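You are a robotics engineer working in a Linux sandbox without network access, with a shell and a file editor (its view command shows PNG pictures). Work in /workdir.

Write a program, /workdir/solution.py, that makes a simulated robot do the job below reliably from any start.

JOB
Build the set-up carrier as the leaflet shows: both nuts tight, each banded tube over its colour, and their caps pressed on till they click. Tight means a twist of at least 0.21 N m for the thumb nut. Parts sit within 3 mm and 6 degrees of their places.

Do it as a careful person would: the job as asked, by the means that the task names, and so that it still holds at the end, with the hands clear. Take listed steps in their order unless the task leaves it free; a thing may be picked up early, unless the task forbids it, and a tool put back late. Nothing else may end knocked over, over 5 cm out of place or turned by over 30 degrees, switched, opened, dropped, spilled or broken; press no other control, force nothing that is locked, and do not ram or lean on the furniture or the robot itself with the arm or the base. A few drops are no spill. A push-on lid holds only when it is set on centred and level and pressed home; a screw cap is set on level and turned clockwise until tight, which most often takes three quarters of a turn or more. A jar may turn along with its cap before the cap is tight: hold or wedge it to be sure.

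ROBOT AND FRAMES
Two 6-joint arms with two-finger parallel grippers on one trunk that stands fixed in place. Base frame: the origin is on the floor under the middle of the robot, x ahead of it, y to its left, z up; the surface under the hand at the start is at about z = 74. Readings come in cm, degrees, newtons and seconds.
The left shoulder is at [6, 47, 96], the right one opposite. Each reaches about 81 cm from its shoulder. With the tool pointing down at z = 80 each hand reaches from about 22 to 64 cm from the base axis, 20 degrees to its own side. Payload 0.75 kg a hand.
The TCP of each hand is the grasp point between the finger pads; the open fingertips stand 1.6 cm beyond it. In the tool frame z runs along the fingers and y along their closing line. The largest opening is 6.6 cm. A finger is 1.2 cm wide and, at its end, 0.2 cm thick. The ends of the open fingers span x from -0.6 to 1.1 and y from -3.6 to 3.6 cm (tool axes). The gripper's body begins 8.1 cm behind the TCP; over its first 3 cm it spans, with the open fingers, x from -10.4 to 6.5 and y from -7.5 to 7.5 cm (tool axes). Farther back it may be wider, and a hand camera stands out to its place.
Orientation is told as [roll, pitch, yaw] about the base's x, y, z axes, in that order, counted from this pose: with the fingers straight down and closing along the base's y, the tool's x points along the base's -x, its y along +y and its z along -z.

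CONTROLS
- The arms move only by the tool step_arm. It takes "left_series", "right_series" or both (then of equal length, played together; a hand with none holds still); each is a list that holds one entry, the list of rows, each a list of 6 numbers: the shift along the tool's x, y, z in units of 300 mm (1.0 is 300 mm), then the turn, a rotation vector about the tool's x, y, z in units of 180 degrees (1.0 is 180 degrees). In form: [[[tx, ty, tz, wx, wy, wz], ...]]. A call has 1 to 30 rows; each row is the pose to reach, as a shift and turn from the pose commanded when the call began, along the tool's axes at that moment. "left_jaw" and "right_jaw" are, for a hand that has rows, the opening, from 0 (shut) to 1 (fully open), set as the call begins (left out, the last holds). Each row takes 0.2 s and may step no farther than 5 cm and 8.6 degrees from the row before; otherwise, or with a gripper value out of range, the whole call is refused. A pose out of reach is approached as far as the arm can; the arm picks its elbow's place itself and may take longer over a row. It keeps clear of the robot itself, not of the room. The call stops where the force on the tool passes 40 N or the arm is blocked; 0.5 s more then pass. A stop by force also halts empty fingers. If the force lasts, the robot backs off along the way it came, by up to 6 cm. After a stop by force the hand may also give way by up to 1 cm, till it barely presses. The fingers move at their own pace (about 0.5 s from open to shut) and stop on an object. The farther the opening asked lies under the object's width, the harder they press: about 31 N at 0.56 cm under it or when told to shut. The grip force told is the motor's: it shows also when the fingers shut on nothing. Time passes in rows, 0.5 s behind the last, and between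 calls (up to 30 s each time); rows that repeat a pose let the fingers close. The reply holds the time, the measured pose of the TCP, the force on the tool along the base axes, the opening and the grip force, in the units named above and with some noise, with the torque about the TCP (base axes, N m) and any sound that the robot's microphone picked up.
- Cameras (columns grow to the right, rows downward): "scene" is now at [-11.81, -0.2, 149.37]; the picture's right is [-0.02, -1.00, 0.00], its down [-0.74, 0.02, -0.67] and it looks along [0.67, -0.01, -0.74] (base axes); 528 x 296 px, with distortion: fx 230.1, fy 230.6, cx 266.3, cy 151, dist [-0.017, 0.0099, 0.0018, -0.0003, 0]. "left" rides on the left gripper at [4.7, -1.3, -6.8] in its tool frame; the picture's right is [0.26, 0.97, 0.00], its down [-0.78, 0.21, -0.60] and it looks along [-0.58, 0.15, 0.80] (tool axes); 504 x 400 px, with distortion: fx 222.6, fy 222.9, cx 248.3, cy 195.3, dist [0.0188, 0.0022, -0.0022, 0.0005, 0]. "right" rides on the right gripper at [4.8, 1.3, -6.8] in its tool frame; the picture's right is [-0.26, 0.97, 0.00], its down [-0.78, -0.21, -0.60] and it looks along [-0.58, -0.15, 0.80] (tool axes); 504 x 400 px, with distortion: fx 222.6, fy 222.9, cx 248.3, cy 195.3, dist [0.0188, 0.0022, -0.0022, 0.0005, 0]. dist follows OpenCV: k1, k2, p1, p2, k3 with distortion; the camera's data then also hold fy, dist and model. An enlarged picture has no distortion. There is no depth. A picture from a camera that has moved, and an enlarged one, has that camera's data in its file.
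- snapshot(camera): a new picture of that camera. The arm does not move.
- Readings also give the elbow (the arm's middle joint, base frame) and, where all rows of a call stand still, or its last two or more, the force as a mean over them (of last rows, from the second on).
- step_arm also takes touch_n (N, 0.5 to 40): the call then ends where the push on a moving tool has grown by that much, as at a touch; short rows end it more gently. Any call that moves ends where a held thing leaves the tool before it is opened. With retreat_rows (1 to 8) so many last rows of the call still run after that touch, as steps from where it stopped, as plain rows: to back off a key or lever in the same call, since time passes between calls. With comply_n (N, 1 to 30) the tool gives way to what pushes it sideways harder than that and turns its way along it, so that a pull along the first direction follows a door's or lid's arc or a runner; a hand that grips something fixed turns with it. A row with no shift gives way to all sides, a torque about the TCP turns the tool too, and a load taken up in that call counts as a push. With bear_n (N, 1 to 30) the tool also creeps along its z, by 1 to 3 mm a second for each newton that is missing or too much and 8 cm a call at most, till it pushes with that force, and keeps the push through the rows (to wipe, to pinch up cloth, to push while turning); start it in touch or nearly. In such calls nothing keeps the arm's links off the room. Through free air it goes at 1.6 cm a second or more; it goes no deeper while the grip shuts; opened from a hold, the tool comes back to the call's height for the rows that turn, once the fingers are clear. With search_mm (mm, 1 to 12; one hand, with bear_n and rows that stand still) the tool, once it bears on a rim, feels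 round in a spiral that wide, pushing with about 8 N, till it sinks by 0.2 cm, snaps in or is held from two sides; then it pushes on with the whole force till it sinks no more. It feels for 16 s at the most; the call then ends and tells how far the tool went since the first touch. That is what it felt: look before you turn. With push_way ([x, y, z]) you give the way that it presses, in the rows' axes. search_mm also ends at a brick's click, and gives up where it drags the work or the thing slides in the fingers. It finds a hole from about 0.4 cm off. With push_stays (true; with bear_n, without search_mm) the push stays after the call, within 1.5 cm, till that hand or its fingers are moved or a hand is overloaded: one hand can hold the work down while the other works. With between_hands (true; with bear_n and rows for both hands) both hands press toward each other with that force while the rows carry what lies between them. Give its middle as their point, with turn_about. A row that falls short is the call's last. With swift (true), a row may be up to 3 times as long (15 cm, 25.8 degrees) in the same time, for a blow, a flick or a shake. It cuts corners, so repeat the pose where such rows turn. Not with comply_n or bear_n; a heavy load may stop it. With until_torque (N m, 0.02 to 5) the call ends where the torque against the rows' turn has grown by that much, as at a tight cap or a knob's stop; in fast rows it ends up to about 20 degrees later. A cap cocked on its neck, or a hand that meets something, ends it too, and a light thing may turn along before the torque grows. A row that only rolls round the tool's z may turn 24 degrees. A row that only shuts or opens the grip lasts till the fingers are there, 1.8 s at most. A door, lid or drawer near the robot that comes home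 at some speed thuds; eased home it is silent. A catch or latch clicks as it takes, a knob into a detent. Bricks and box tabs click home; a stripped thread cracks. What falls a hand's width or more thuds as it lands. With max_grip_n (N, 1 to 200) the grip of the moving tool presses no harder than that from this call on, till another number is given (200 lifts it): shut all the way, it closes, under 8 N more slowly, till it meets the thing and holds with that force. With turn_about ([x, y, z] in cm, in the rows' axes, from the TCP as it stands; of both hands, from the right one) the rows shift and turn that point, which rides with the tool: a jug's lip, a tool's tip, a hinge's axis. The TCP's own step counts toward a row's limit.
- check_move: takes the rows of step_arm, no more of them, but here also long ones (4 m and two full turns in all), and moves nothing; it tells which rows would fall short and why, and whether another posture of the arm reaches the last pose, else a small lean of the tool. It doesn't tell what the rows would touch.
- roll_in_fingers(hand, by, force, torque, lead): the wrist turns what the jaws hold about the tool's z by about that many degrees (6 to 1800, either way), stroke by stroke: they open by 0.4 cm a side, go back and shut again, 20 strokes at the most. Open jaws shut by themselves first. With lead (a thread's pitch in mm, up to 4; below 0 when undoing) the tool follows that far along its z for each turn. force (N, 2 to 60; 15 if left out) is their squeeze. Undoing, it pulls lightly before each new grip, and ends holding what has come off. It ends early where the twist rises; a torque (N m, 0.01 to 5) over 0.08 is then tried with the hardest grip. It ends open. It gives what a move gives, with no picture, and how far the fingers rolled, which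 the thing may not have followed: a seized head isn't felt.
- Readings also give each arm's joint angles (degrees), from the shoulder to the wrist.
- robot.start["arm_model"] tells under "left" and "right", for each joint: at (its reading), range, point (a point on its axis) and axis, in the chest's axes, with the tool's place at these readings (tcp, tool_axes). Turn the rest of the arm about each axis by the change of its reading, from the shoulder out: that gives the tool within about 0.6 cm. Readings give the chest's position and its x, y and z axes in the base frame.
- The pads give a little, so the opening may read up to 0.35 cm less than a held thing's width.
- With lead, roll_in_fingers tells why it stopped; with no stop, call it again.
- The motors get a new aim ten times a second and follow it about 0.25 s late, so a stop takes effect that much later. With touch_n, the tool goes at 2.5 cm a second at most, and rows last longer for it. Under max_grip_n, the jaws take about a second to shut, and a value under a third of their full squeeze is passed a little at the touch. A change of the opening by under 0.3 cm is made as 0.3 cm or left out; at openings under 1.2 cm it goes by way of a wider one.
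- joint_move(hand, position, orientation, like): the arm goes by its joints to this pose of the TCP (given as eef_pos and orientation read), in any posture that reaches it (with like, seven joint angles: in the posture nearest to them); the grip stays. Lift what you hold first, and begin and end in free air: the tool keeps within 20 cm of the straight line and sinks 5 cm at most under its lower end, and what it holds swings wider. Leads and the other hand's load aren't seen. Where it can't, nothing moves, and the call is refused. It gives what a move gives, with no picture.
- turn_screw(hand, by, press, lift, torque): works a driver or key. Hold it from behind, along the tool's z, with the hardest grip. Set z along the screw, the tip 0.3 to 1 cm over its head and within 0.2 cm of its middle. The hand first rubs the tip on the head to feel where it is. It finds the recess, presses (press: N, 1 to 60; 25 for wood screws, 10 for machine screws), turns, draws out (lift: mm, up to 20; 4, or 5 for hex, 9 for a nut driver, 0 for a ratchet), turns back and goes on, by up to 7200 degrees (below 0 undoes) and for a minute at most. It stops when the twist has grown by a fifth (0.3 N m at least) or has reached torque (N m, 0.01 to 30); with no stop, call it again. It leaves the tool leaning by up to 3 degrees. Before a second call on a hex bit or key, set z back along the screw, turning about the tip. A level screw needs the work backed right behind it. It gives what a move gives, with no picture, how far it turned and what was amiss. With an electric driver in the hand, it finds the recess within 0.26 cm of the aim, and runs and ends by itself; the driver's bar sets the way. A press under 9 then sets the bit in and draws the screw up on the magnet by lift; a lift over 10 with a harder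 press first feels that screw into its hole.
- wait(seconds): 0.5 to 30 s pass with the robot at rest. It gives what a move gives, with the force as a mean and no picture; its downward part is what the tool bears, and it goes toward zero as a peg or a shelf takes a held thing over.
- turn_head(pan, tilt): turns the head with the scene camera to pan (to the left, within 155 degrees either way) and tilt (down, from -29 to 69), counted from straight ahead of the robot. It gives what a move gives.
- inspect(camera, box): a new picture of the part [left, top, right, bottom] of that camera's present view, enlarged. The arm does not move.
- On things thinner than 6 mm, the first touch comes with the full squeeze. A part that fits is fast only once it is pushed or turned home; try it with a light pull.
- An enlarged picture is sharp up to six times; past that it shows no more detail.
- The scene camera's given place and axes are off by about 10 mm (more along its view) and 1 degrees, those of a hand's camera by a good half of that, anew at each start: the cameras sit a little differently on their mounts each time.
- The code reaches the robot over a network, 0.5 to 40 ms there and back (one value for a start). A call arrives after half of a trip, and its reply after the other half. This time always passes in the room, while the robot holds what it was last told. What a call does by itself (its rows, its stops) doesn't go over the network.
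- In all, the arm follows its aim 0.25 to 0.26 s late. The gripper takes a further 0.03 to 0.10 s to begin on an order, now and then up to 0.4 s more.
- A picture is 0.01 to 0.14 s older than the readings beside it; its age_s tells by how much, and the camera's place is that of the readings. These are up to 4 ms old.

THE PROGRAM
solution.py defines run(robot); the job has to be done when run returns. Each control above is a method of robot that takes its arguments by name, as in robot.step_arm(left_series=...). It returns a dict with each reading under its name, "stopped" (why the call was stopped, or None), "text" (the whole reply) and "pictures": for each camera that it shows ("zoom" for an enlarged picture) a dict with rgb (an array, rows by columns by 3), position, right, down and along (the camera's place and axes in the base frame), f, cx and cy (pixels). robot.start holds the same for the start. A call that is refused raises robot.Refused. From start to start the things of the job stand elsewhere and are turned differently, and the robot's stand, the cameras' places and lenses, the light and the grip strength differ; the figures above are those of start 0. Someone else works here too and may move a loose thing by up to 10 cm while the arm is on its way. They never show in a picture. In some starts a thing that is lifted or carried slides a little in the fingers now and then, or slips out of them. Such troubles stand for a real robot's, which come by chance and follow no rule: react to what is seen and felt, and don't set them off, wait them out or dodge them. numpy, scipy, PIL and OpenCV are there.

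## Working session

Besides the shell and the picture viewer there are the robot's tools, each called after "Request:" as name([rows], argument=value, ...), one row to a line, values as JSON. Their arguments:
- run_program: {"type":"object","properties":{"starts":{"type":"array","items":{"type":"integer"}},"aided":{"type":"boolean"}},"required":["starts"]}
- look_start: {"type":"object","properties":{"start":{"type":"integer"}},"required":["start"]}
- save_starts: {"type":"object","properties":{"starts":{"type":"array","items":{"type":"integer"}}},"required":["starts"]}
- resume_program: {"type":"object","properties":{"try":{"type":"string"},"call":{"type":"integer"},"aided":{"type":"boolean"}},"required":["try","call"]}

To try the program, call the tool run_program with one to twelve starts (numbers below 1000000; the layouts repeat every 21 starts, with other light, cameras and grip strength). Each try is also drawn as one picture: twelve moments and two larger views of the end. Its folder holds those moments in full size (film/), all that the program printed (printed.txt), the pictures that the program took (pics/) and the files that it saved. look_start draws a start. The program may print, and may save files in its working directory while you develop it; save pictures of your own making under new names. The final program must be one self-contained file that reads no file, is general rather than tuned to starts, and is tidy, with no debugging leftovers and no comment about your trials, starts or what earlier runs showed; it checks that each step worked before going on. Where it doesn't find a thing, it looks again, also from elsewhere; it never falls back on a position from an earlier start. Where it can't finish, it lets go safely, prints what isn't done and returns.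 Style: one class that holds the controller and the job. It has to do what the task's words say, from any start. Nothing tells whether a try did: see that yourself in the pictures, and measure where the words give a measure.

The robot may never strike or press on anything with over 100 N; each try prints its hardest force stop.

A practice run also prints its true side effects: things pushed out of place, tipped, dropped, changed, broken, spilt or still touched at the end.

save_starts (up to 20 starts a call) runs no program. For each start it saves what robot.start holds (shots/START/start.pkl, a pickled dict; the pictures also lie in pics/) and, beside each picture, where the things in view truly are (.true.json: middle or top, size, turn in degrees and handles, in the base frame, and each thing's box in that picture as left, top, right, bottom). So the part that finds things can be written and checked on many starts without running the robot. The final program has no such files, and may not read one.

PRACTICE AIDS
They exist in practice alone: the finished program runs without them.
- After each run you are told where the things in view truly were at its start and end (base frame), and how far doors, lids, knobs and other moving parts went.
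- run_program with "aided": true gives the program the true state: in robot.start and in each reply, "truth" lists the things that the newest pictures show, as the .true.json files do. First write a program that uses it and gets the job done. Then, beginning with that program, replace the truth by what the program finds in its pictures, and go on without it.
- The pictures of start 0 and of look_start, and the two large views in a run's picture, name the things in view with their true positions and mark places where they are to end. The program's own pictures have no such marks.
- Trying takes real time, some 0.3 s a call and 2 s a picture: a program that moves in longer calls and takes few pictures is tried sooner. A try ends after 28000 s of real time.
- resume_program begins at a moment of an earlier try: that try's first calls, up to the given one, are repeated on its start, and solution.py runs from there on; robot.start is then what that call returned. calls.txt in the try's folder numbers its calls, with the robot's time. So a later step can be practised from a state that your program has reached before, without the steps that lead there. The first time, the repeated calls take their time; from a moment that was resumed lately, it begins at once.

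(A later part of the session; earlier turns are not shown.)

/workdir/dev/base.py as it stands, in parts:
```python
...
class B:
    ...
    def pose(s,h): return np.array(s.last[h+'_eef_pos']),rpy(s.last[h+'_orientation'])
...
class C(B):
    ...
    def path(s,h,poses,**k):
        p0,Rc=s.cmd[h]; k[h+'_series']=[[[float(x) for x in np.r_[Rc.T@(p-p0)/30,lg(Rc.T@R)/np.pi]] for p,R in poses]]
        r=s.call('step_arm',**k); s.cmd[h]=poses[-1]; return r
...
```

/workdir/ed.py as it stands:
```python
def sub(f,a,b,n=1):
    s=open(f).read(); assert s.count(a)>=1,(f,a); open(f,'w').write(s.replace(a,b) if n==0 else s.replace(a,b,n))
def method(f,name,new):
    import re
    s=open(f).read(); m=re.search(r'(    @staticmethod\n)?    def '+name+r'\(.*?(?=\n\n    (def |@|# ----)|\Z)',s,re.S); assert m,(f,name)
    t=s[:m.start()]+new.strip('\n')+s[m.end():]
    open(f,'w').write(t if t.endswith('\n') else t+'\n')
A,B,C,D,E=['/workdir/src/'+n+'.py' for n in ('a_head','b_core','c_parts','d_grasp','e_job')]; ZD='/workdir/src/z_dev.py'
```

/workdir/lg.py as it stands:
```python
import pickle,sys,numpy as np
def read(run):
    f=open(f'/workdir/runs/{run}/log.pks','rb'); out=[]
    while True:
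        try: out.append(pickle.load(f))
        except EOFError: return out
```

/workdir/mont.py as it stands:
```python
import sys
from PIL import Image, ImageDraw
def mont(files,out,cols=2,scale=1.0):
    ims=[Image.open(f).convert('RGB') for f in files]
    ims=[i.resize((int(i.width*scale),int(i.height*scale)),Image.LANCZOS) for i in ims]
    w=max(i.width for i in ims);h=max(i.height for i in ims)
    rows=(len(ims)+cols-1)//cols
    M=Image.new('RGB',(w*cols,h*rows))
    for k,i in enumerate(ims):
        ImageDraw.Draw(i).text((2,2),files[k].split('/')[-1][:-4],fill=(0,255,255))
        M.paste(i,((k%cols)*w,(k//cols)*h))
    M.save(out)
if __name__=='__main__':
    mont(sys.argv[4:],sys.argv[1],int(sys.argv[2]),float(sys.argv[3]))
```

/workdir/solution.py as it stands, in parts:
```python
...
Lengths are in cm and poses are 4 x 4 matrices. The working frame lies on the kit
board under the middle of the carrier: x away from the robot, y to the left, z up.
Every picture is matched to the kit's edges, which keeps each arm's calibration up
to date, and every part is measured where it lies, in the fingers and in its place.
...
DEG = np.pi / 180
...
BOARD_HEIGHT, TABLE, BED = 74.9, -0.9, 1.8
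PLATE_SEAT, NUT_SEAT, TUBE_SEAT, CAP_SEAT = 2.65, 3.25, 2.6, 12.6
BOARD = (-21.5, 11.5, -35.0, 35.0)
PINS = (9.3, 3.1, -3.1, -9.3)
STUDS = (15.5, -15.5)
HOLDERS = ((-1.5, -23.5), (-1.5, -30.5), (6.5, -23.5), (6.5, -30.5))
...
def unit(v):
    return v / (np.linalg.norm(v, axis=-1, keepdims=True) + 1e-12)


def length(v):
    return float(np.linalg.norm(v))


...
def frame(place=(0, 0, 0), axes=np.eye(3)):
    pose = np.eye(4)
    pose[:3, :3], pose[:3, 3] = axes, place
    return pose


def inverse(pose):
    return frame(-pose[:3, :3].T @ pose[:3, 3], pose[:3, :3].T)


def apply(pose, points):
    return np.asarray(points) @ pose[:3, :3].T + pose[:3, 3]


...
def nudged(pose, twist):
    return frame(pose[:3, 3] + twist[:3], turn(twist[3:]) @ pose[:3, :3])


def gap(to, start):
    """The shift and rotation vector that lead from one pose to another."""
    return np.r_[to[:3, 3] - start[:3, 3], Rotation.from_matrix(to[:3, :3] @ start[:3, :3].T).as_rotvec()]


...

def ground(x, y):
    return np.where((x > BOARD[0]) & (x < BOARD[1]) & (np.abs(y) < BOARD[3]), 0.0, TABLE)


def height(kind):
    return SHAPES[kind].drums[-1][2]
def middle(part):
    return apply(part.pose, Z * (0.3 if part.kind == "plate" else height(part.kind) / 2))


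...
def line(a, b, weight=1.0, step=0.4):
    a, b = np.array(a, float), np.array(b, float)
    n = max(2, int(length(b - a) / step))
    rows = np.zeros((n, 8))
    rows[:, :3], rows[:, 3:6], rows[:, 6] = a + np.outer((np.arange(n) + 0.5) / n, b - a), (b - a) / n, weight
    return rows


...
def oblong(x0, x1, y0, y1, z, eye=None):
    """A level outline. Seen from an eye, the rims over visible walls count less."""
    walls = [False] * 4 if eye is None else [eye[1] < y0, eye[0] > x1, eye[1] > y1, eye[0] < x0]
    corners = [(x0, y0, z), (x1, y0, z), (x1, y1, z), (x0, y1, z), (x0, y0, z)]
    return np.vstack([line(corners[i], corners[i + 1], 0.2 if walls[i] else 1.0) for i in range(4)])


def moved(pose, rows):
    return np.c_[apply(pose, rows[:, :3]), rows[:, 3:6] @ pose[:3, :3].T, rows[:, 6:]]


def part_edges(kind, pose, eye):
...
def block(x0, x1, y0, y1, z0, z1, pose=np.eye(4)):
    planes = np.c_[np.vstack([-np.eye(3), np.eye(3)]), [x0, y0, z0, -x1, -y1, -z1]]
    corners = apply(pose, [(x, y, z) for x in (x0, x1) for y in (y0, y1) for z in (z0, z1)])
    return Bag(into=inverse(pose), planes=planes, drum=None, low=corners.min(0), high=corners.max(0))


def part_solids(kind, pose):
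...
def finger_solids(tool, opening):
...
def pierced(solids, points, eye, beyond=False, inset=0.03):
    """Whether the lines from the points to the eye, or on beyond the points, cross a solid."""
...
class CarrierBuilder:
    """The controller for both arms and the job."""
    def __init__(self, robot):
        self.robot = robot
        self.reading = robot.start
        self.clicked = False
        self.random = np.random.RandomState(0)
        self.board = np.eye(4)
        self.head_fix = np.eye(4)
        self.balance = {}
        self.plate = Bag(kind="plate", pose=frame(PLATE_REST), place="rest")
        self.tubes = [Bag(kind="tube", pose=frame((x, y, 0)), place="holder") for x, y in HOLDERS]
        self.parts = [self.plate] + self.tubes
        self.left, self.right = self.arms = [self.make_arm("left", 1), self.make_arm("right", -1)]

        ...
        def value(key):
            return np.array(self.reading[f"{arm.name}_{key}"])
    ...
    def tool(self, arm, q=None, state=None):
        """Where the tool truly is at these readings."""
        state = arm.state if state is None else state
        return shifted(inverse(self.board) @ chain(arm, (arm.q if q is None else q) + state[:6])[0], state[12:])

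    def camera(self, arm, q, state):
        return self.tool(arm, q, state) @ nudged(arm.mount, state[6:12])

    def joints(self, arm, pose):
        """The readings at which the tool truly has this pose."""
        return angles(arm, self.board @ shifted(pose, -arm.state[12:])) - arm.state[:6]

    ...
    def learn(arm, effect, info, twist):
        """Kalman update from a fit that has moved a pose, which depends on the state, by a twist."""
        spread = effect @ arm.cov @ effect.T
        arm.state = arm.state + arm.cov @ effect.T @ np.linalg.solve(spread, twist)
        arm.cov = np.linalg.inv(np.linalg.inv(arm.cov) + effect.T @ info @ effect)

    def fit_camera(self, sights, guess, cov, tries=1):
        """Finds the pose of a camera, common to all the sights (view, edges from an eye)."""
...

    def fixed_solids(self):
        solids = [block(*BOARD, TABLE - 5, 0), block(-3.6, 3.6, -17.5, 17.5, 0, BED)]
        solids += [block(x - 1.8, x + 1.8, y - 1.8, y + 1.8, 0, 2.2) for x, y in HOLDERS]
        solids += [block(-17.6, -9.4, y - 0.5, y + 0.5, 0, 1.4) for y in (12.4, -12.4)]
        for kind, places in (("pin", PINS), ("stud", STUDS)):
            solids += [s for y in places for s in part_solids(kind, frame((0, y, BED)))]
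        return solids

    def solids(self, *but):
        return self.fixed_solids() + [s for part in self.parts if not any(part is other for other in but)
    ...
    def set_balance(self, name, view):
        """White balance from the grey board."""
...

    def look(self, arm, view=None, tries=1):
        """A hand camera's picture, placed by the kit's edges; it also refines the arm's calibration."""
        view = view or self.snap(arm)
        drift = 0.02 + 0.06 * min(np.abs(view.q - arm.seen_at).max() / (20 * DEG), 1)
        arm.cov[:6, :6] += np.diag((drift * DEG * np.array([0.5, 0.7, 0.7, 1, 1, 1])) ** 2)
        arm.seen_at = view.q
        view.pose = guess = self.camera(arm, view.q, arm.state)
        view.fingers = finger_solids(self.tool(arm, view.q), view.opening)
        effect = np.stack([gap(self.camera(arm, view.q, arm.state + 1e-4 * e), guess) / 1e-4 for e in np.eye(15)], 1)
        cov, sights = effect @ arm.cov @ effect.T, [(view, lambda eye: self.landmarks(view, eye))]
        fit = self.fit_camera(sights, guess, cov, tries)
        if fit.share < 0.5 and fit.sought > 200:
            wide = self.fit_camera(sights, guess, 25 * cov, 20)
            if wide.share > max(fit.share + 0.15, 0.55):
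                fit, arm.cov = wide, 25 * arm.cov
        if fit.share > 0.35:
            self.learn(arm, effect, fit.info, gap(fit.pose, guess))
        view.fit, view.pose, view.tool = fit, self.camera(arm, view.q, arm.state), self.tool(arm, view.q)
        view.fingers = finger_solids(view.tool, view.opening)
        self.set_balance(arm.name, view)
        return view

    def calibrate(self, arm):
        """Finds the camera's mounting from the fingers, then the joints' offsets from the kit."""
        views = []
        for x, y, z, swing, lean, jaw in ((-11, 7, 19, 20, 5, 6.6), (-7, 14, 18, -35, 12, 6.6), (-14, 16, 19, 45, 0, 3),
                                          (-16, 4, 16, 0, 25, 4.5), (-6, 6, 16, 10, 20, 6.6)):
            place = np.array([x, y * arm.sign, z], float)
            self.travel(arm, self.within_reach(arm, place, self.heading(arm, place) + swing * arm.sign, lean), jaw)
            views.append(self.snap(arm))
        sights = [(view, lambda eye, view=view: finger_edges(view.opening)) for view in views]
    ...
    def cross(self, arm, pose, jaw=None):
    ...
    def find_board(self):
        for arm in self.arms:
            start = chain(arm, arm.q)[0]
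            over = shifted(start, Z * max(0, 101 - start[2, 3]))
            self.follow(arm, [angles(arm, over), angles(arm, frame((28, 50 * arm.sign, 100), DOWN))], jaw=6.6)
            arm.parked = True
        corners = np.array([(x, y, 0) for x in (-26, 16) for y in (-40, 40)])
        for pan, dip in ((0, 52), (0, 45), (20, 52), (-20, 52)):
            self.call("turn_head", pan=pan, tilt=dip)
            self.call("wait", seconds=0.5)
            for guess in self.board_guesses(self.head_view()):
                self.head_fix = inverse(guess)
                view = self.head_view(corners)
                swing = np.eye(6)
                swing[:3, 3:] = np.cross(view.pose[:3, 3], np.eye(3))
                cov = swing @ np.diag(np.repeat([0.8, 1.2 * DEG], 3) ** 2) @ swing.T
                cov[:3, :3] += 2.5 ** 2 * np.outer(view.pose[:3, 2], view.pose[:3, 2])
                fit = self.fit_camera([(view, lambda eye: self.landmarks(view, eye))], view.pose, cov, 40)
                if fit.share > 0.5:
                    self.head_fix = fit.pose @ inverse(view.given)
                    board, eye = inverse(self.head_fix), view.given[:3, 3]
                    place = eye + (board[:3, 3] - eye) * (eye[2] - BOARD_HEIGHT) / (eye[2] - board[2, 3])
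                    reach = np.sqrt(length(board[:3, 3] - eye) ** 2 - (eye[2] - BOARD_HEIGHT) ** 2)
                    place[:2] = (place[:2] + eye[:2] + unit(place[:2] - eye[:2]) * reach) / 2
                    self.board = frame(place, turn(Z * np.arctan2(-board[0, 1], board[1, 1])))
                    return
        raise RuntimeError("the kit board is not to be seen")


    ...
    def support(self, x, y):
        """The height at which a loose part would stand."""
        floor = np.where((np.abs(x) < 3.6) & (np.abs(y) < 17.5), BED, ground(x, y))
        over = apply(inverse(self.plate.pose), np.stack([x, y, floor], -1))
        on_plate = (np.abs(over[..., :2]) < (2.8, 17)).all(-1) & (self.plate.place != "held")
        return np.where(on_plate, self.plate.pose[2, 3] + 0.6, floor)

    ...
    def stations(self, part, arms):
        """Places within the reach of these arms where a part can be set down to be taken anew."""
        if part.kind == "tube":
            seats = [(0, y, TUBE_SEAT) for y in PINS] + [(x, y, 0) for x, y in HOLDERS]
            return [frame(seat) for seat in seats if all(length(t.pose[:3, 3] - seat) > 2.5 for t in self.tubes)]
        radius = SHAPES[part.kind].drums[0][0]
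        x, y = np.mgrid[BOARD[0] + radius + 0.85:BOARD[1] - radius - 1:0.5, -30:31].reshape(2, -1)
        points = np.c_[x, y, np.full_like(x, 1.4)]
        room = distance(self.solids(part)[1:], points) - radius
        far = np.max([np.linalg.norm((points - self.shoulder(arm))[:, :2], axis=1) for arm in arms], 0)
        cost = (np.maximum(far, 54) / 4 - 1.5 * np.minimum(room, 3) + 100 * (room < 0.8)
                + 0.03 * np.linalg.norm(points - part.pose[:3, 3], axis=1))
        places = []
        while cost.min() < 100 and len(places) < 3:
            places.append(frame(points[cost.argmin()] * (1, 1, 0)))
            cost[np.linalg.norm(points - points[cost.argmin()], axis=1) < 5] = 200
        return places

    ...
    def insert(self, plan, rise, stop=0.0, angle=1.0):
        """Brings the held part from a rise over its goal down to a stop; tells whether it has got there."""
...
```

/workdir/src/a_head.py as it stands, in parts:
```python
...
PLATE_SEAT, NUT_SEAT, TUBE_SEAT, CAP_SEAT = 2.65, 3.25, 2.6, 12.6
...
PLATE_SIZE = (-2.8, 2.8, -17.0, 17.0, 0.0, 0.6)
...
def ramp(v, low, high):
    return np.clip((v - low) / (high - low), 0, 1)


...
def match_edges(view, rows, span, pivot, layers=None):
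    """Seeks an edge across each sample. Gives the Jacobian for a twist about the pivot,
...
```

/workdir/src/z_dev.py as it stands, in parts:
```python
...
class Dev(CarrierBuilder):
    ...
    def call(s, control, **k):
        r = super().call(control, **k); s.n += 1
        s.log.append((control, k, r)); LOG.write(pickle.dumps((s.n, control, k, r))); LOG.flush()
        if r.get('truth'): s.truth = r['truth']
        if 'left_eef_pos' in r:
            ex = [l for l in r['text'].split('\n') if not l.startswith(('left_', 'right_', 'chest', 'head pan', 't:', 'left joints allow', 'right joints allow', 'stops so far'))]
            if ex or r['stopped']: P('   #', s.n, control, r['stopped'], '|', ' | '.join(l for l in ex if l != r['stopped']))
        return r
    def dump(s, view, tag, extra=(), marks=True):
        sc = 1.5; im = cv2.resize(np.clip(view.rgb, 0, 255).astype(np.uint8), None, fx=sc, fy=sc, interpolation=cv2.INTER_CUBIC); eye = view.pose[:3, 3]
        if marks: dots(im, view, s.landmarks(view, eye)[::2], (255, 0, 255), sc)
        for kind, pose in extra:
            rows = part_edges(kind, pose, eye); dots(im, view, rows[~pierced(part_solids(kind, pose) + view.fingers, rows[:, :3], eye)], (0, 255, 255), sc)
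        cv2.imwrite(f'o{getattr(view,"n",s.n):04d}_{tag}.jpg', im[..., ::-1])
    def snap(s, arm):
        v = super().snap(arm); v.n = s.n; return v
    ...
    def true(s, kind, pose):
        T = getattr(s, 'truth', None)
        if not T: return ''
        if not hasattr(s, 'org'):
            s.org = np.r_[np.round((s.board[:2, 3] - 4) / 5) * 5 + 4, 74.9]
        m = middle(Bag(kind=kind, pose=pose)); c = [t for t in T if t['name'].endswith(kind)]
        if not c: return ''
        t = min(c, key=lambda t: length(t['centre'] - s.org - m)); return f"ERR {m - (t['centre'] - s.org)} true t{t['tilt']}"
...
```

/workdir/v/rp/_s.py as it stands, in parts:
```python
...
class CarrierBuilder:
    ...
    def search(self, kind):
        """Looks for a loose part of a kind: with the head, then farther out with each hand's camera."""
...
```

```bash
cd /workdir && cat > undef.py <<'EOF'
import ast,builtins,sys,symtable
src=open('solution.py').read(); top=symtable.symtable(src,'s','exec')
G={s.get_name() for s in top.get_symbols() if s.is_assigned() or s.is_imported() or s.is_namespace()}|set(dir(builtins))|{'RESUME','__class__'}
used=set()
def walk(t):
    for s in t.get_symbols():
        if s.is_referenced() and s.is_global():
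            used.add(s.get_name())
            if s.get_name() not in G: print('UNDEFINED',s.get_name(),'in',t.get_name())
        elif t.get_type()=='function' and s.is_local() and not s.is_referenced() and not s.get_name().startswith(('_','.')) and s.get_name()!='self' and '-v' in sys.argv and not any(s.get_name() in c.get_identifiers() for c in t.get_children()): print('unused',s.get_name(),'in',t.get_name())
    for c in t.get_children(): walk(c)
walk(top)
tree=ast.parse(src)
for cls in [n for n in tree.body if isinstance(n,ast.ClassDef)][:1]:
    meth={f.name:f for f in cls.body if isinstance(f,ast.FunctionDef)}
    at=[n for n in ast.walk(cls) if isinstance(n,ast.Attribute) and isinstance(n.value,ast.Name) and n.value.id=='self']
    st={n.attr for n in at if isinstance(n.ctx,ast.Store)}
    for n in at:
        if n.attr not in st and n.attr not in meth: print('NO ATTR',n.attr,n.lineno)
    for n in ast.walk(cls):
        if isinstance(n,ast.Call) and isinstance(n.func,ast.Attribute) and isinstance(n.func.value,ast.Name) and n.func.value.id=='self' and n.func.attr in meth:
            f=meth[n.func.attr]; names=[a.arg for a in f.args.args if a.arg!='self']
            if any(isinstance(a,ast.Starred) for a in n.args): continue
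            given=len(n.args)+sum(k.arg in names for k in n.keywords)
            if (len(n.args)>len(names) and not f.args.vararg) or given<len(names)-len(f.args.defaults) or (not f.args.kwarg and any(k.arg and k.arg not in names for k in n.keywords)): print('ARGS',f.name,n.lineno)
    if '-v' in sys.argv:
        print('unused methods',set(meth)-{n.attr for n in at}); print('unused globals',G-set(dir(builtins))-used)
EOF
cat > mk.sh <<'EOF'
cd /workdir/src; if [ -n "$1" ]; then cat [a-h]_*.py z_dev.py $1.py > ../solution.py; else cat [a-h]_*.py > ../solution.py; fi; cd ..; python3 -m py_compile solution.py; python3 undef.py
EOF
sh mk.sh x9; cat rp.py
python3 - <<'EOF'
from ed import *
sub(A,'''PLATE_SEAT, NUT_SEAT, TUBE_SEAT, CAP_SEAT = 2.65, 3.25, 2.6, 12.6
''','''PLATE_SEAT, NUT_SEAT, TUBE_SEAT, CAP_SEAT = 2.65, 3.25, 2.6, 12.6
NUT_PITCH, NUT_RUN = 0.125, 0.7
''')
sub(A,'''board under the middle of the carrier: x away from the robot, y to the left, z up.
''','''board under the middle of the carrier, and goes along if that slides: x away from the
robot, y to the left, z up.
''')
sub(B,'''        self.board = np.eye(4)
        self.head_fix = np.eye(4)
''','''        self.origin = np.eye(4)  # The working frame in the base frame.
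        self.board = np.eye(4)  # The kit board in the working frame.
        self.head_fix = np.eye(4)
''')
s=open(B).read()
s=s.replace('inverse(self.board)','inverse(self.origin)').replace('self.board @ shifted','self.origin @ shifted').replace('self.board = frame(place','self.origin = frame(place')
open(B,'w').write(s)
sub(ZD,'s.board[:2, 3] - 4) / 5) * 5 + 4, 74.9]','(s.origin[:2, 3] - s.left.state[12:14]) - 4) / 5) * 5 + 4, 74.9]')
sub(ZD,'m = middle(Bag(kind=kind, pose=pose))','m = middle(Bag(kind=kind, pose=inverse(s.board) @ pose))')
method(B,'fixed_solids','''
    def fixed_solids(self):
        solids = [block(*BOARD, TABLE - 5, 0, self.board), block(-3.6, 3.6, -17.5, 17.5, 0, BED)]
        solids += [block(x - 1.8, x + 1.8, y - 1.8, y + 1.8, 0, 2.2, self.board) for x, y in HOLDERS]
        solids += [block(-17.6, -9.4, y - 0.5, y + 0.5, 0, 1.4, self.board) for y in (12.4, -12.4)]
        for kind, places in (("pin", PINS), ("stud", STUDS)):
            solids += [s for y in places for s in part_solids(kind, frame((0, y, BED)))]
        return solids
''')
method(B,'landmarks','''
    def board_edges(self, eye):
        near = apply(inverse(self.board), eye)
        rows = [oblong(-21.42, 11.45, -34.94, 34.94, 0, near), oblong(-20.91, -19.3, -7.5, 7.5, 0.02)]
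        rows += [oblong(x - 1.77, x + 1.77, y - 1.77, y + 1.77, 2.2, near) for x, y in HOLDERS]
        rows = moved(self.board, np.vstack(rows))
        return np.vstack([rows, part_edges("plate", self.plate.pose, eye)]) if self.plate.place == "rest" else rows

    def carrier_edges(self, eye):
        rows = [line((3.57, -17.5, BED), (3.57, 17.5, BED)), line((-2.81, -16.5, BED), (-2.81, 16.5, BED))]
        for side in (1, -1):
            end = side * 17.47
            rows += [line((-3.5, end, BED), (3.5, end, BED), 1 if side * eye[1] < 17.5 else 0.2),
                     line((-3.5, side * 16.5, BED), (-2.9, side * 16.5, BED))]
            rows += [line((-3.63, y + side * 2.02, 0.6), (-3.63, y + side * 2.02, 1.5)) for y in PINS]
        if self.plate.place != "set":
            rows += [part_edges("pin", frame((0, y, BED)), eye) for y in PINS]
        rows += [part_edges("stud", frame((0, y, BED)), eye) for y in STUDS]
        return np.vstack(rows + [part_edges("cup", p.pose, eye) for p in self.parts if (p.kind, p.place) == ("cup", "set")])

    def landmarks(self, view, eye, board=True):
        """The edges of the carrier, and of the kit board, that can be seen from an eye."""
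        rows = np.vstack([self.carrier_edges(eye), self.board_edges(eye)]) if board else self.carrier_edges(eye)
        rows = rows[unit(rows[:, :3] - eye) @ view.pose[:3, 2] > 0.45]
        return rows[~pierced(self.solids() + view.fingers, rows[:, :3], eye, inset=0.05)]

    def move_origin(self, by):
        back = inverse(by)
        self.origin, self.board, self.head_fix = self.origin @ by, back @ self.board, back @ self.head_fix
        for arm in self.arms:
            arm.state[12:] = back[:3, :3] @ arm.state[12:]
        for part in self.parts:
            if part.place == "held" or (np.abs(part.pose[:2, 3]) > (3.6, 17.5)).any():
                part.pose = back @ part.pose

    def follow_carrier(self, view, guess, cov, fit):
        """Takes the working frame along if the picture fits clearly better with the carrier slid on the board."""
        slides = np.stack([np.r_[X, 0, 0, 0], np.r_[Y, 0, 0, 0], np.r_[np.cross(Z, fit.pose[:3, 3]), Z] / 18], 1)
        loose = 0.3 ** 2 * slides @ slides.T + 0.01 * cov
        alone = self.fit_camera([(view, lambda eye: self.landmarks(view, eye, False))], fit.pose, loose, 4)
        slide = gap(fit.pose @ inverse(alone.pose), np.eye(4)) * (1, 1, 0, 0, 0, 1)
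        self.slid = [slide[[0, 1, 5]] / (1, 1, DEG), alone.share, alone.sought, fit.found]
        if alone.share < 0.6 or alone.sought < 80 or length(gap(alone.pose, fit.pose)[:3]) + 10 * abs(slide[5]) < 0.08:
            return False
        by = nudged(np.eye(4), slide)
        self.move_origin(by)
        view.fingers = finger_solids(inverse(by) @ view.tool, view.opening)
        both = self.fit_camera([(view, lambda eye: self.landmarks(view, eye))], inverse(by) @ guess, cov)
        self.slid.append(both.score - fit.score)
        if both.score > fit.score + 8 + 0.03 * fit.sought:
            return True
        self.move_origin(inverse(by))
        return False
''')
method(B,'look','''
    def look(self, arm, view=None, tries=1):
        """A hand camera's picture, placed by the kit's edges; it also refines the arm's calibration."""
        view = view or self.snap(arm)
        drift = 0.02 + 0.06 * min(np.abs(view.q - arm.seen_at).max() / (20 * DEG), 1)
        arm.cov[:6, :6] += np.diag((drift * DEG * np.array([0.5, 0.7, 0.7, 1, 1, 1])) ** 2)
        arm.seen_at = view.q
        guess = self.place_view(arm, view)
        effect = np.stack([gap(self.camera(arm, view.q, arm.state + 1e-4 * e), guess) / 1e-4 for e in np.eye(15)], 1)
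        cov, sights = effect @ arm.cov @ effect.T, [(view, lambda eye: self.landmarks(view, eye))]
        fit = self.fit_camera(sights, guess, cov, tries)
        if tries == 1 and fit.share < 0.85 and abs(view.tool[0, 3]) < 8 and self.follow_carrier(view, guess, cov, fit):
            guess = self.place_view(arm, view)
            fit = self.fit_camera(sights, guess, cov)
        if fit.share < 0.5 and fit.sought > 200:
            wide = self.fit_camera(sights, self.place_view(arm, view), 25 * cov, 20)
            if wide.share > max(fit.share + 0.15, 0.55):
                fit, arm.cov = wide, 25 * arm.cov
        if fit.share > 0.35:
            self.learn(arm, effect, fit.info, gap(fit.pose, guess))
        view.fit = fit
        self.place_view(arm, view)
        self.set_balance(arm.name, view)
        return view

    def place_view(self, arm, view):
        view.pose, view.tool = self.camera(arm, view.q, arm.state), self.tool(arm, view.q)
        view.fingers = finger_solids(view.tool, view.opening)
        return view.pose
''')
sub(C,'''        floor = np.where((np.abs(x) < 3.6) & (np.abs(y) < 17.5), BED, ground(x, y))
''','''        u, v, _ = np.moveaxis(apply(inverse(self.board), np.stack([x, y, 0 * x], -1)), -1, 0)
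        floor = np.where((u > BOARD[0]) & (u < BOARD[1]) & (np.abs(v) < BOARD[3]), 0.0, TABLE)
        floor = np.where((np.abs(x) < 3.6) & (np.abs(y) < 17.5), BED, floor)
''')
sub(A,'''def ground(x, y):
    return np.where((x > BOARD[0]) & (x < BOARD[1]) & (np.abs(y) < BOARD[3]), 0.0, TABLE)


''','')
sub(D,'[(x, y, 0) for x, y in HOLDERS]','[apply(self.board, (x, y, 0)) for x, y in HOLDERS]')
EOF
grep -n "ground(" src/*.py; sh mk.sh x9
cat > dev/rl.py <<'EOF'
# replay of looks from a state file
import sys,os,pickle,time; sys.path.insert(0,'/workdir')
from lg import read
import types
def load():
    m=types.ModuleType('sol'); exec(compile(''.join(open(f'/workdir/src/{f}').read() for f in sorted(os.listdir('/workdir/src')) if f[0] in 'abcdefgh' and f[1]=='_'),'sol','exec'),m.__dict__); return m
def state(S,run,n):
    d=S.CarrierBuilder.__new__(S.CarrierBuilder); st,_=pickle.load(open(f'/workdir/runs/{run}/state{n}.pkl','rb')); d.__dict__.update(st)
    if 'origin' not in st: d.origin=d.board; d.board=S.np.eye(4)
    return d
if __name__=='__main__':
    S=load(); np=S.np; np.set_printoptions(precision=2,suppress=True)
    run,n=sys.argv[1],int(sys.argv[2]); d=state(S,run,n); end=int(sys.argv[3]) if len(sys.argv)>3 else 1e9
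    for i,c,k,r in read(run):
        if i<=n or i>end: continue
        d.robot=S.Bag(**{c:lambda **k: r})
        if c=='snapshot' and k['camera']!='scene':
            arm=getattr(d,k['camera']); d.slid=[]; t=time.time(); v=d.look(arm)
            print(i,arm.name[0],'%.2f/%.0f'%(v.fit.share,v.fit.sought),v.tool[:3,3],*[np.round(x,2) for x in d.slid],'| stud',S.apply(S.inverse(d.board),(0,15.5,0))[:2],S.apply(S.inverse(d.board),(0,-15.5,0))[:2],'%.2fs'%(time.time()-t))
        else: d.call(c,**k)
EOF
python3 dev/rl.py 020_start107 $(ls runs/020_start107/state* | sed 's/.*state//;s/.pkl//' | sort -n | tail -1); python3 dev/rl.py 020_start105 157
```

```text
UNDEFINED NUT_PITCH in tighten
import pickle, sys, os, subprocess, numpy as np
def load_src(x=None):
    src=''.join(open('/workdir/src/'+f).read() for f in sorted(os.listdir('/workdir/src')) if f[0] in 'abcdefgh' and f[1]=='_')+open('/workdir/src/z_dev.py').read()
    os.makedirs('/workdir/v/rp',exist_ok=True); os.chdir('/workdir/v/rp')
    open('/workdir/v/rp/_s.py','w').write(src); sys.path.insert(0,'/workdir/v/rp')
    import _s; _s._f=sys.stdout; return _s
class Replay:
    class Refused(Exception): pass
    def __init__(s,run):
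        s.log=pickle.load(open(f'/workdir/runs/{run}/log.pkl','rb')); s.start=s.log[0][2]; s.i=0
    def __getattr__(s,name):
        def f(**k):
            s.i+=1
            while s.log[s.i][0]!=name: s.i+=1
            return s.log[s.i][2]
        return f
182 l 0.67/223 [-20.86  20.28   9.01] | stud [ 0.  15.5] [  0.  -15.5] 0.07s
184 l 0.63/210 [-20.03  19.05   4.34] | stud [ 0.  15.5] [  0.  -15.5] 0.07s
188 l 0.63/186 [-19.98  19.01   1.95] | stud [ 0.  15.5] [  0.  -15.5] 0.07s
191 l 0.79/165 [-0.18 15.31  8.65] [-0.    0.   -0.02] 0.76 111.9 133.11 | stud [ 0.  15.5] [  0.  -15.5] 0.12s
196 l 0.76/155 [-0.05 15.46  7.44] [0.   0.03 0.01] 0.71 107.61 120.27 | stud [ 0.  15.5] [  0.  -15.5] 0.12s
200 l 0.75/144 [-0.01 15.47  5.96] [-0.   -0.01  0.01] 0.69 98.66 110.11 | stud [ 0.  15.5] [  0.  -15.5] 0.12s
204 l 0.80/197 [-0.37 15.67 11.16] [-0.01  0.01 -0.04] 0.72 128.1 160.75 | stud [ 0.  15.5] [  0.  -15.5] 0.12s
206 l 0.81/206 [-0.86 16.17 12.45] [-0.01  0.   -0.02] 0.72 136.28 168.14 | stud [ 0.  15.5] [  0.  -15.5] 0.12s
208 l 0.76/158 [ 0.4  15.27  7.39] [ 0.01 -0.06 -0.  ] 0.67 111.09 123.07 | stud [ 0.  15.5] [  0.  -15.5] 0.11s
211 l 0.75/142 [ 0.36 15.2   5.11] [-0.   -0.02  0.03] 0.67 98.26 108.63 | stud [ 0.  15.5] [  0.  -15.5] 0.11s
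214 l 0.78/171 [ 0.65 15.32  8.27] [-0.16  0.06  0.72] 0.79 101.93 87.88 48.93 | stud [-0.36 15.56] [  0.03 -15.44] 0.18s
216 l 0.76/147 [ 0.62 15.3   6.8 ] [-0.   -0.05 -0.04] 0.73 102.06 113.32 | stud [-0.36 15.56] [  0.03 -15.44] 0.11s
230 l 0.81/156 [ 0.66 15.2   7.72] [-0.01 -0.01 -0.05] 0.78 111.09 128.76 | stud [-0.36 15.56] [  0.03 -15.44] 0.11s
233 l 0.77/145 [ 0.65 15.16  6.58] [ 0.39 -0.16  0.15] 0.53 114.92 113.38 | stud [-0.36 15.56] [  0.03 -15.44] 0.11s
247 l 0.77/152 [ 0.39 15.46  8.02] [-0.01 -0.01  0.01] 0.78 101.94 119.51 | stud [-0.36 15.56] [  0.03 -15.44] 0.12s
249 l 0.74/145 [ 0.56 15.33  6.79] [ 0.   -0.02 -0.04] 0.71 98.5 110.41 | stud [-0.36 15.56] [  0.03 -15.44] 0.11s
263 l 0.73/139 [ 0.4  15.26  5.44] [-0.01 -0.   -0.06] 0.64 102.76 103.89 | stud [-0.36 15.56] [  0.03 -15.44] 0.11s
267 l 0.80/185 [ 0.03 15.58 10.27] [ 0.34 -0.32  0.1 ] 0.58 123.3 150.57 | stud [-0.36 15.56] [  0.03 -15.44] 0.12s
269 l 0.64/242 [ 0.55 15.58  7.39] [ 0.06 -0.02  0.24] 0.64 178.0 140.92 17.13 | stud [-0.37 15.54] [  0.15 -15.45] 0.13s
160 l 0.83/135 [-8.97 25.58  9.02] | stud [ 0.  15.5] [  0.  -15.5] 0.06s
162 l 0.79/88 [-8.33 25.2   4.36] | stud [ 0.  15.5] [  0.  -15.5] 0.05s
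166 l 0.86/37 [-8.54 25.33  1.97] | stud [ 0.  15.5] [  0.  -15.5] 0.05s
169 l 0.84/190 [ 0.02 15.33  8.65] [0.32 0.   0.18] 0.61 153.66 162.11 -22.25 | stud [-0.  15.5] [  0.  -15.5] 0.14s
171 l 0.79/173 [ 0.02 15.32  7.49] [ 0.36 -0.    0.25] 0.64 135.82 140.07 -11.12 | stud [ 0.  15.5] [ -0.  -15.5] 0.14s
175 l 0.75/147 [ 0.05 15.47  6.37] [ 0.01 -0.01  0.03] 0.67 105.7 112.54 | stud [ 0.  15.5] [ -0.  -15.5] 0.11s
179 l 0.83/189 [-0.18 15.69 11.29] [ 0.29 -0.29  0.15] 0.54 123.56 159.02 | stud [ 0.  15.5] [ -0.  -15.5] 0.11s
181 l 0.80/213 [-0.22 15.88 12.48] [ 0.28 -0.11  0.14] 0.51 131.87 173.54 | stud [ 0.  15.5] [ -0.  -15.5] 0.11s
183 l 0.80/161 [ 0.39 15.42  7.67] [0.   0.   0.03] 0.71 107.88 131.72 | stud [ 0.  15.5] [ -0.  -15.5] 0.11s
187 l 0.75/160 [ 0.25 15.29  5.08] [0.01 0.   0.04] 0.68 121.43 121.22 | stud [ 0.  15.5] [ -0.  -15.5] 0.11s
190 l 0.76/177 [ 0.21 15.37  7.83] [0.08 0.04 0.73] 0.73 126.21 96.78 39.7 | stud [-0.12 15.54] [  0.27 -15.46] 0.17s
193 l 0.72/165 [ 0.19 15.27  6.59] [ 0.02 -0.01  0.04] 0.7 123.82 120.95 | stud [-0.12 15.54] [  0.27 -15.46] 0.11s
199 l 0.70/154 [ 0.29 15.31  5.3 ] [-0.33 -0.   -0.26] 0.68 107.42 97.4 13.62 | stud [-0.38 15.54] [ -0.12 -15.46] 0.16s
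203 l 0.79/201 [ 0.3  15.35 10.43] [0.24 0.01 0.18] 0.6 136.84 161.79 | stud [-0.38 15.54] [ -0.12 -15.46] 0.11s
205 l 0.68/207 [ 0.59 15.45  7.67] [ 0.   -0.01 -0.01] 0.58 174.91 143.11 | stud [-0.38 15.54] [ -0.12 -15.46] 0.08s
```

```bash
cd /workdir && python3 mont.py v/m.png 2 1.0 runs/020_start105/o0171_grip.jpg runs/020_start105/o0190_grip.jpg runs/020_start105/o0179_seated.jpg runs/020_start108/o0213_seated.jpg
```

```text
(no output)
```

View /workdir/v/m.png

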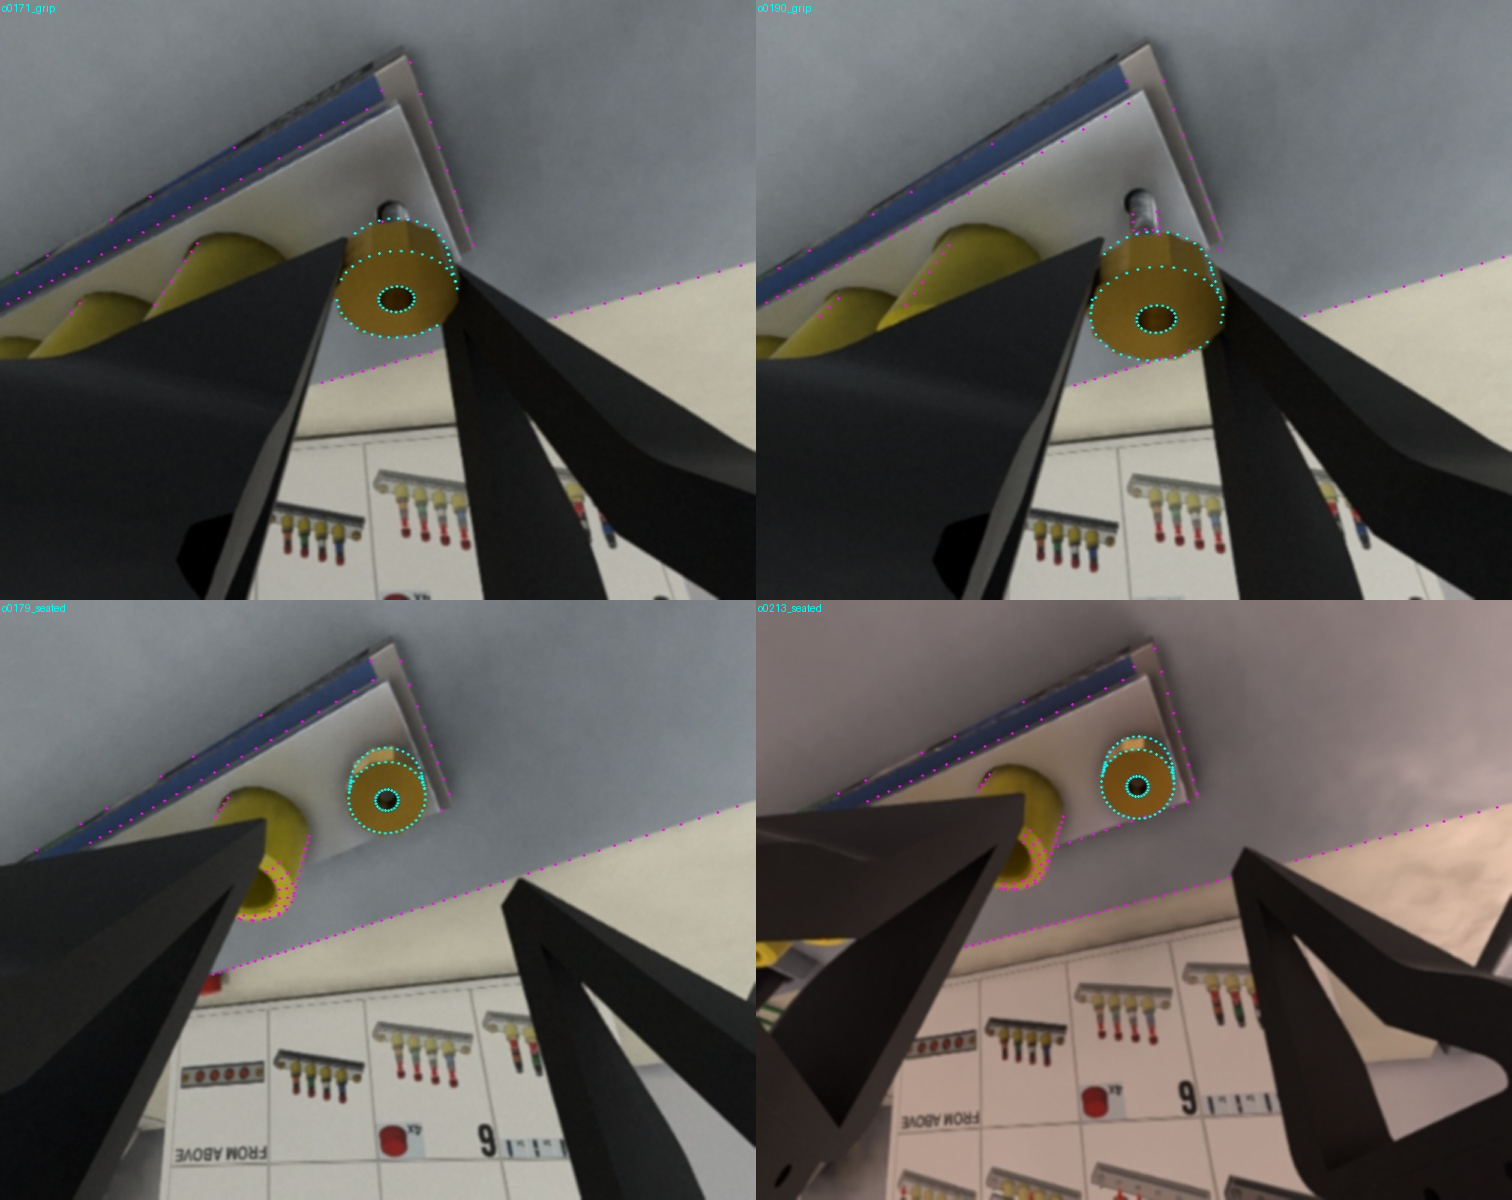

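```bash
cd /workdir && python3 - <<'EOF'
from ed import *
sub(B,'''        if self.plate.place != "set":
            rows += [part_edges("pin", frame((0, y, BED)), eye) for y in PINS]
''','''        if self.plate.place == "set":
            rows += [oblong(*PLATE_SIZE[:4], PLATE_SEAT + z, eye) for z in (0, 0.6)]
        else:
            rows += [part_edges("pin", frame((0, y, BED)), eye) for y in PINS]
''')
method(B,'follow_carrier','''
    def follow_carrier(self, view, guess, cov, fit):
        """Takes the working frame along if the picture fits clearly better with the carrier slid on the board."""
        slides = [np.r_[0, 0.3, 0, 0, 0, 0]]
        slides += [np.r_[1, 0, 0, 0, 0, -1 / y] * (0.02 + 0.2 * ramp(view.tool[1, 3] / y, -1, 1)) for y in STUDS]
        effect = np.stack([np.r_[s[:3] + np.cross(s[3:], guess[:3, 3]), s[3:]] for s in slides], 1)
        loose = effect @ effect.T + np.diag(np.repeat([0.02, 0.2 * DEG], 3) ** 2)
        rows = self.landmarks(view, guess[:3, 3], False)
        alone = max((self.fit_camera([(view, lambda eye: rows)], nudged(guess, effect @ (along, across, across)), loose)
                     for along, across in ((0, 0), (1, 1), (1, -1), (-1, 1), (-1, -1), (0, 2.5), (0, -2.5), (0, 4), (0, -4))),
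                    key=lambda f: f.score)
        self.slid = [gap(guess, alone.pose)[:3], alone.share, alone.sought, fit.found]
        if alone.share < 0.55 or alone.sought < 80 or length(gap(alone.pose, guess)[:3]) < 0.08:
            return False
        by = nudged(np.eye(4), effect.T @ np.linalg.solve(loose, gap(guess, alone.pose)) @ slides)
        self.move_origin(by)
        view.fingers = finger_solids(inverse(by) @ view.tool, view.opening)
        both = self.fit_camera([(view, lambda eye: self.landmarks(view, eye))], inverse(by) @ guess, cov)
        self.slid.append(both.score - fit.score)
        if both.score > fit.score + 8 + 0.03 * fit.sought:
            return True
        self.move_origin(inverse(by))
        return False
''')
EOF
python3 dev/rl.py 020_start107 $(ls runs/020_start107/state* | sed 's/.*state//;s/.pkl//' | sort -n | tail -1) | tail -17; python3 dev/rl.py 020_start105 157 | tail -12;
```

```text
188 l 0.62/198 [-19.98  19.     1.95] | stud [ 0.  15.5] [  0.  -15.5] 0.07s
191 l 0.71/210 [-0.18 15.3   8.66] [ 0.01  0.06 -0.01] 0.63 162.57 150.36 | stud [ 0.  15.5] [  0.  -15.5] 0.11s
196 l 0.68/198 [-0.05 15.46  7.45] [ 0.01  0.02 -0.  ] 0.61 152.09 136.97 | stud [ 0.  15.5] [  0.  -15.5] 0.11s
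200 l 0.68/181 [-0.01 15.47  5.97] [-0.   -0.04  0.  ] 0.61 135.84 125.3 | stud [ 0.  15.5] [  0.  -15.5] 0.11s
204 l 0.73/244 [-0.37 15.67 11.17] [-0.01  0.02  0.  ] 0.62 174.87 179.49 | stud [ 0.  15.5] [  0.  -15.5] 0.12s
206 l 0.73/251 [-0.86 16.17 12.46] [-0.02  0.01  0.  ] 0.63 181.49 184.98 | stud [ 0.  15.5] [  0.  -15.5] 0.12s
208 l 0.64/206 [ 0.4  15.27  7.4 ] [ 0.09 -0.1  -0.  ] 0.59 153.79 134.51 -10.25 | stud [-0.  15.5] [  0.  -15.5] 0.15s
211 l 0.66/178 [ 0.37 15.2   5.12] [-0.05 -0.05 -0.  ] 0.59 135.3 119.5 | stud [-0.  15.5] [  0.  -15.5] 0.11s
214 l 0.69/216 [ 0.64 15.33  8.28] [-0.37 -0.01 -0.  ] 0.67 168.69 91.85 59.66 | stud [-0.34 15.55] [  0.01 -15.44] 0.18s
216 l 0.66/189 [ 0.61 15.31  6.8 ] [-0.   -0.07 -0.  ] 0.61 144.36 126.59 | stud [-0.34 15.55] [  0.01 -15.44] 0.11s
230 l 0.69/201 [ 0.66 15.2   7.72] [ 0.02 -0.03 -0.  ] 0.67 156.6 140.85 | stud [-0.34 15.55] [  0.01 -15.44] 0.11s
233 l 0.65/186 [ 0.65 15.17  6.58] [ 0.07 -0.08 -0.  ] 0.65 140.86 123.42 -21.4 | stud [-0.34 15.55] [  0.01 -15.44] 0.14s
247 l 0.68/196 [ 0.39 15.46  8.02] [-0.08 -0.01 -0.01] 0.61 150.21 134.43 -6.89 | stud [-0.34 15.55] [  0.01 -15.44] 0.14s
249 l 0.65/188 [ 0.55 15.34  6.79] [ 0.   -0.03 -0.  ] 0.58 142.28 124.45 | stud [-0.34 15.55] [  0.01 -15.44] 0.11s
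263 l 0.64/176 [ 0.4  15.26  5.43] [ 0.06 -0.02  0.  ] 0.57 134.92 115.44 | stud [-0.34 15.55] [  0.01 -15.44] 0.11s
267 l 0.69/230 [ 0.03 15.58 10.26] [-0.01  0.03  0.  ] 0.59 166.25 162.07 | stud [-0.34 15.55] [  0.01 -15.44] 0.11s
269 l 0.67/289 [ 0.51 15.62  7.41] [ 0.04 -0.12  0.01] 0.6 225.74 160.16 35.38 | stud [-0.31 15.44] [  0.03 -15.56] 0.12s
169 l 0.71/237 [ 0.02 15.33  8.66] [-0.    0.02 -0.01] 0.66 190.36 170.6 | stud [ 0.  15.5] [  0.  -15.5] 0.11s
171 l 0.68/219 [ 0.02 15.32  7.49] [-0.01 -0.02 -0.  ] 0.61 175.76 151.66 | stud [ 0.  15.5] [  0.  -15.5] 0.10s
175 l 0.65/191 [ 0.05 15.47  6.38] [ 0.01 -0.03 -0.  ] 0.57 147.6 125.56 | stud [ 0.  15.5] [  0.  -15.5] 0.10s
179 l 0.72/235 [-0.18 15.7  11.29] [ 0.   -0.06 -0.01] 0.61 159.95 171.32 | stud [ 0.  15.5] [  0.  -15.5] 0.11s
181 l 0.71/259 [-0.22 15.89 12.49] [ 0.03 -0.   -0.01] 0.62 184.66 187.47 | stud [ 0.  15.5] [  0.  -15.5] 0.11s
183 l 0.66/213 [ 0.39 15.42  7.68] [-0.03 -0.01 -0.  ] 0.55 159.9 142.17 | stud [ 0.  15.5] [  0.  -15.5] 0.10s
187 l 0.63/201 [ 0.24 15.3   5.09] [-0.01  0.01  0.  ] 0.55 164.44 128.28 | stud [ 0.  15.5] [  0.  -15.5] 0.10s
190 l 0.69/231 [ 0.42 15.37  7.84] [-0.35 -0.   -0.  ] 0.65 175.13 105.23 54.35 | stud [-0.33 15.55] [ -0.   -15.45] 0.17s
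193 l 0.67/213 [ 0.41 15.27  6.6 ] [ 0.01 -0.04 -0.  ] 0.6 169.67 144.44 | stud [-0.33 15.55] [ -0.   -15.45] 0.10s
199 l 0.63/196 [ 0.29 15.31  5.31] [ 0.01 -0.02  0.  ] 0.55 158.08 124.49 | stud [-0.33 15.55] [ -0.   -15.45] 0.10s
203 l 0.72/249 [ 0.3  15.36 10.41] [-0.05 -0.02 -0.  ] 0.64 179.38 180.82 | stud [-0.33 15.55] [ -0.   -15.45] 0.11s
205 l 0.60/257 [ 0.59 15.45  7.66] [-0.02 -0.07 -0.03] 0.52 204.08 157.27 | stud [-0.33 15.55] [ -0.   -15.45] 0.08s
```

```bash
cd /workdir && cat > dev/pe.py <<'EOF'
from rl import *
import glob,re,collections
S=load(); np=S.np; np.set_printoptions(precision=2,suppress=True,linewidth=200)
Z0=S.PLATE_SEAT
E={'near top':((-2.8,-17,Z0+.6),(-2.8,17,Z0+.6)),'near bot':((-2.8,-17,Z0),(-2.8,17,Z0)),'far top':((2.8,-17,Z0+.6),(2.8,17,Z0+.6)),'end top':((-2.8,17,Z0+.6),(2.8,17,Z0+.6)),'end bot':((-2.8,17,Z0),(2.8,17,Z0)),'label in':((-2.81,-16.5,1.8),(-2.81,16.5,1.8)),'label out':((-3.55,-16.5,1.8),(-3.55,16.5,1.8)),'c end':((-3.5,17.47,1.8),(3.5,17.47,1.8)),'c end bot':((-3.5,17.5,0),(3.5,17.5,0))}
for run in sorted(glob.glob('/workdir/runs/020*'))[2:]:
    run=run.split('/')[-1]; n=max(int(re.search(r'state(\d+)',f).group(1)) for f in glob.glob(f'/workdir/runs/{run}/state*')); d=state(S,run,n); R=collections.defaultdict(list)
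    for i,c,k,r in read(run):
        if i<=n: continue
        d.robot=S.Bag(**{c:lambda **k: r})
        if c=='snapshot' and k['camera']!='scene':
            arm=getattr(d,k['camera']); v=d.look(arm)
            if abs(v.tool[0,3])<3 and abs(v.tool[1,3]-15.5)<2:
                for name,(a,b) in E.items():
                    rows=S.line(a,b); eye=v.pose[:3,3]; rows=rows[~S.pierced(d.solids()+v.fingers+S.part_solids('nut',v.tool@S.frame((.3,0,.4))),rows[:,:3],eye,inset=0.05)]
                    m=S.match_edges(v,rows,3,np.zeros(3)); ax=1 if 'end' in name else 0
                    if len(m): R[name].append(np.c_[m[:,6]/m[:,ax],m[:,9]])
        else: d.call(c,**k)
    print(run,d.board[:2,3],' | '.join('%s %.2f±%.2f c%.1f'%(k,np.median(np.vstack(x)[:,0]),np.std(np.vstack(x)[:,0]),np.vstack(x)[:,1].mean()) for k,x in R.items()))
EOF
cd dev && python3 pe.py
```

```text
020_start108 [0. 0.] near top -0.08±0.03 c1.0 | near bot 0.05±0.01 c1.0 | far top -0.03±0.09 c1.0 | end top 0.01±0.03 c1.0 | end bot -0.04±0.01 c1.0 | label in -0.00±0.05 c1.0 | label out 0.06±0.06 c1.0 | c end 0.01±0.02 c1.0 | c end bot -0.08±0.02 c1.0
020_start111 [0. 0.] near top 0.01±0.01 c1.0 | near bot 0.02±0.05 c1.0 | end top -0.03±0.03 c1.0 | end bot -0.01±0.02 c1.0 | label in -0.01±0.01 c1.0 | label out 0.06±0.04 c1.0 | c end 0.03±0.05 c1.0 | far top -0.01±0.07 c0.8
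020_start115 [ 0.   -0.16] near top 0.03±0.02 c1.0 | near bot 0.02±0.07 c1.0 | end top 0.05±0.04 c1.0 | end bot 0.03±0.04 c1.0 | label in -0.00±0.01 c1.0 | label out 0.06±0.03 c1.0 | c end -0.01±0.04 c1.0 | c end bot -0.04±0.04 c1.0 | far top -0.01±0.07 c1.0
020_start117 [0. 0.] near top 0.09±0.06 c1.0 | near bot 0.10±0.07 c1.0 | far top 0.08±0.07 c0.9 | end top 0.04±0.03 c1.0 | end bot 0.03±0.01 c1.0 | label in 0.00±0.01 c1.0 | label out 0.05±0.03 c1.0 | c end -0.00±0.03 c1.0 | c end bot -0.02±0.01 c1.0
020_start118 [0. 0.] near top -0.05±0.02 c1.0 | near bot 0.04±0.02 c1.0 | far top 0.02±0.08 c0.9 | end top 0.06±0.03 c1.0 | end bot 0.03±0.01 c1.0 | label in 0.01±0.07 c1.0 | label out 0.07±0.04 c1.0 | c end -0.02±0.04 c1.0 | c end bot -0.10±0.04 c1.0
020_start119 [0. 0.] near top 0.02±0.05 c1.0 | near bot -0.10±0.10 c0.9 | far top 0.06±0.07 c0.9 | end top 0.05±0.04 c1.0 | end bot 0.00±0.01 c1.0 | label in 0.00±0.01 c1.0 | label out 0.05±0.02 c1.0 | c end -0.01±0.05 c1.0 | c end bot -0.01±0.04 c1.0
```

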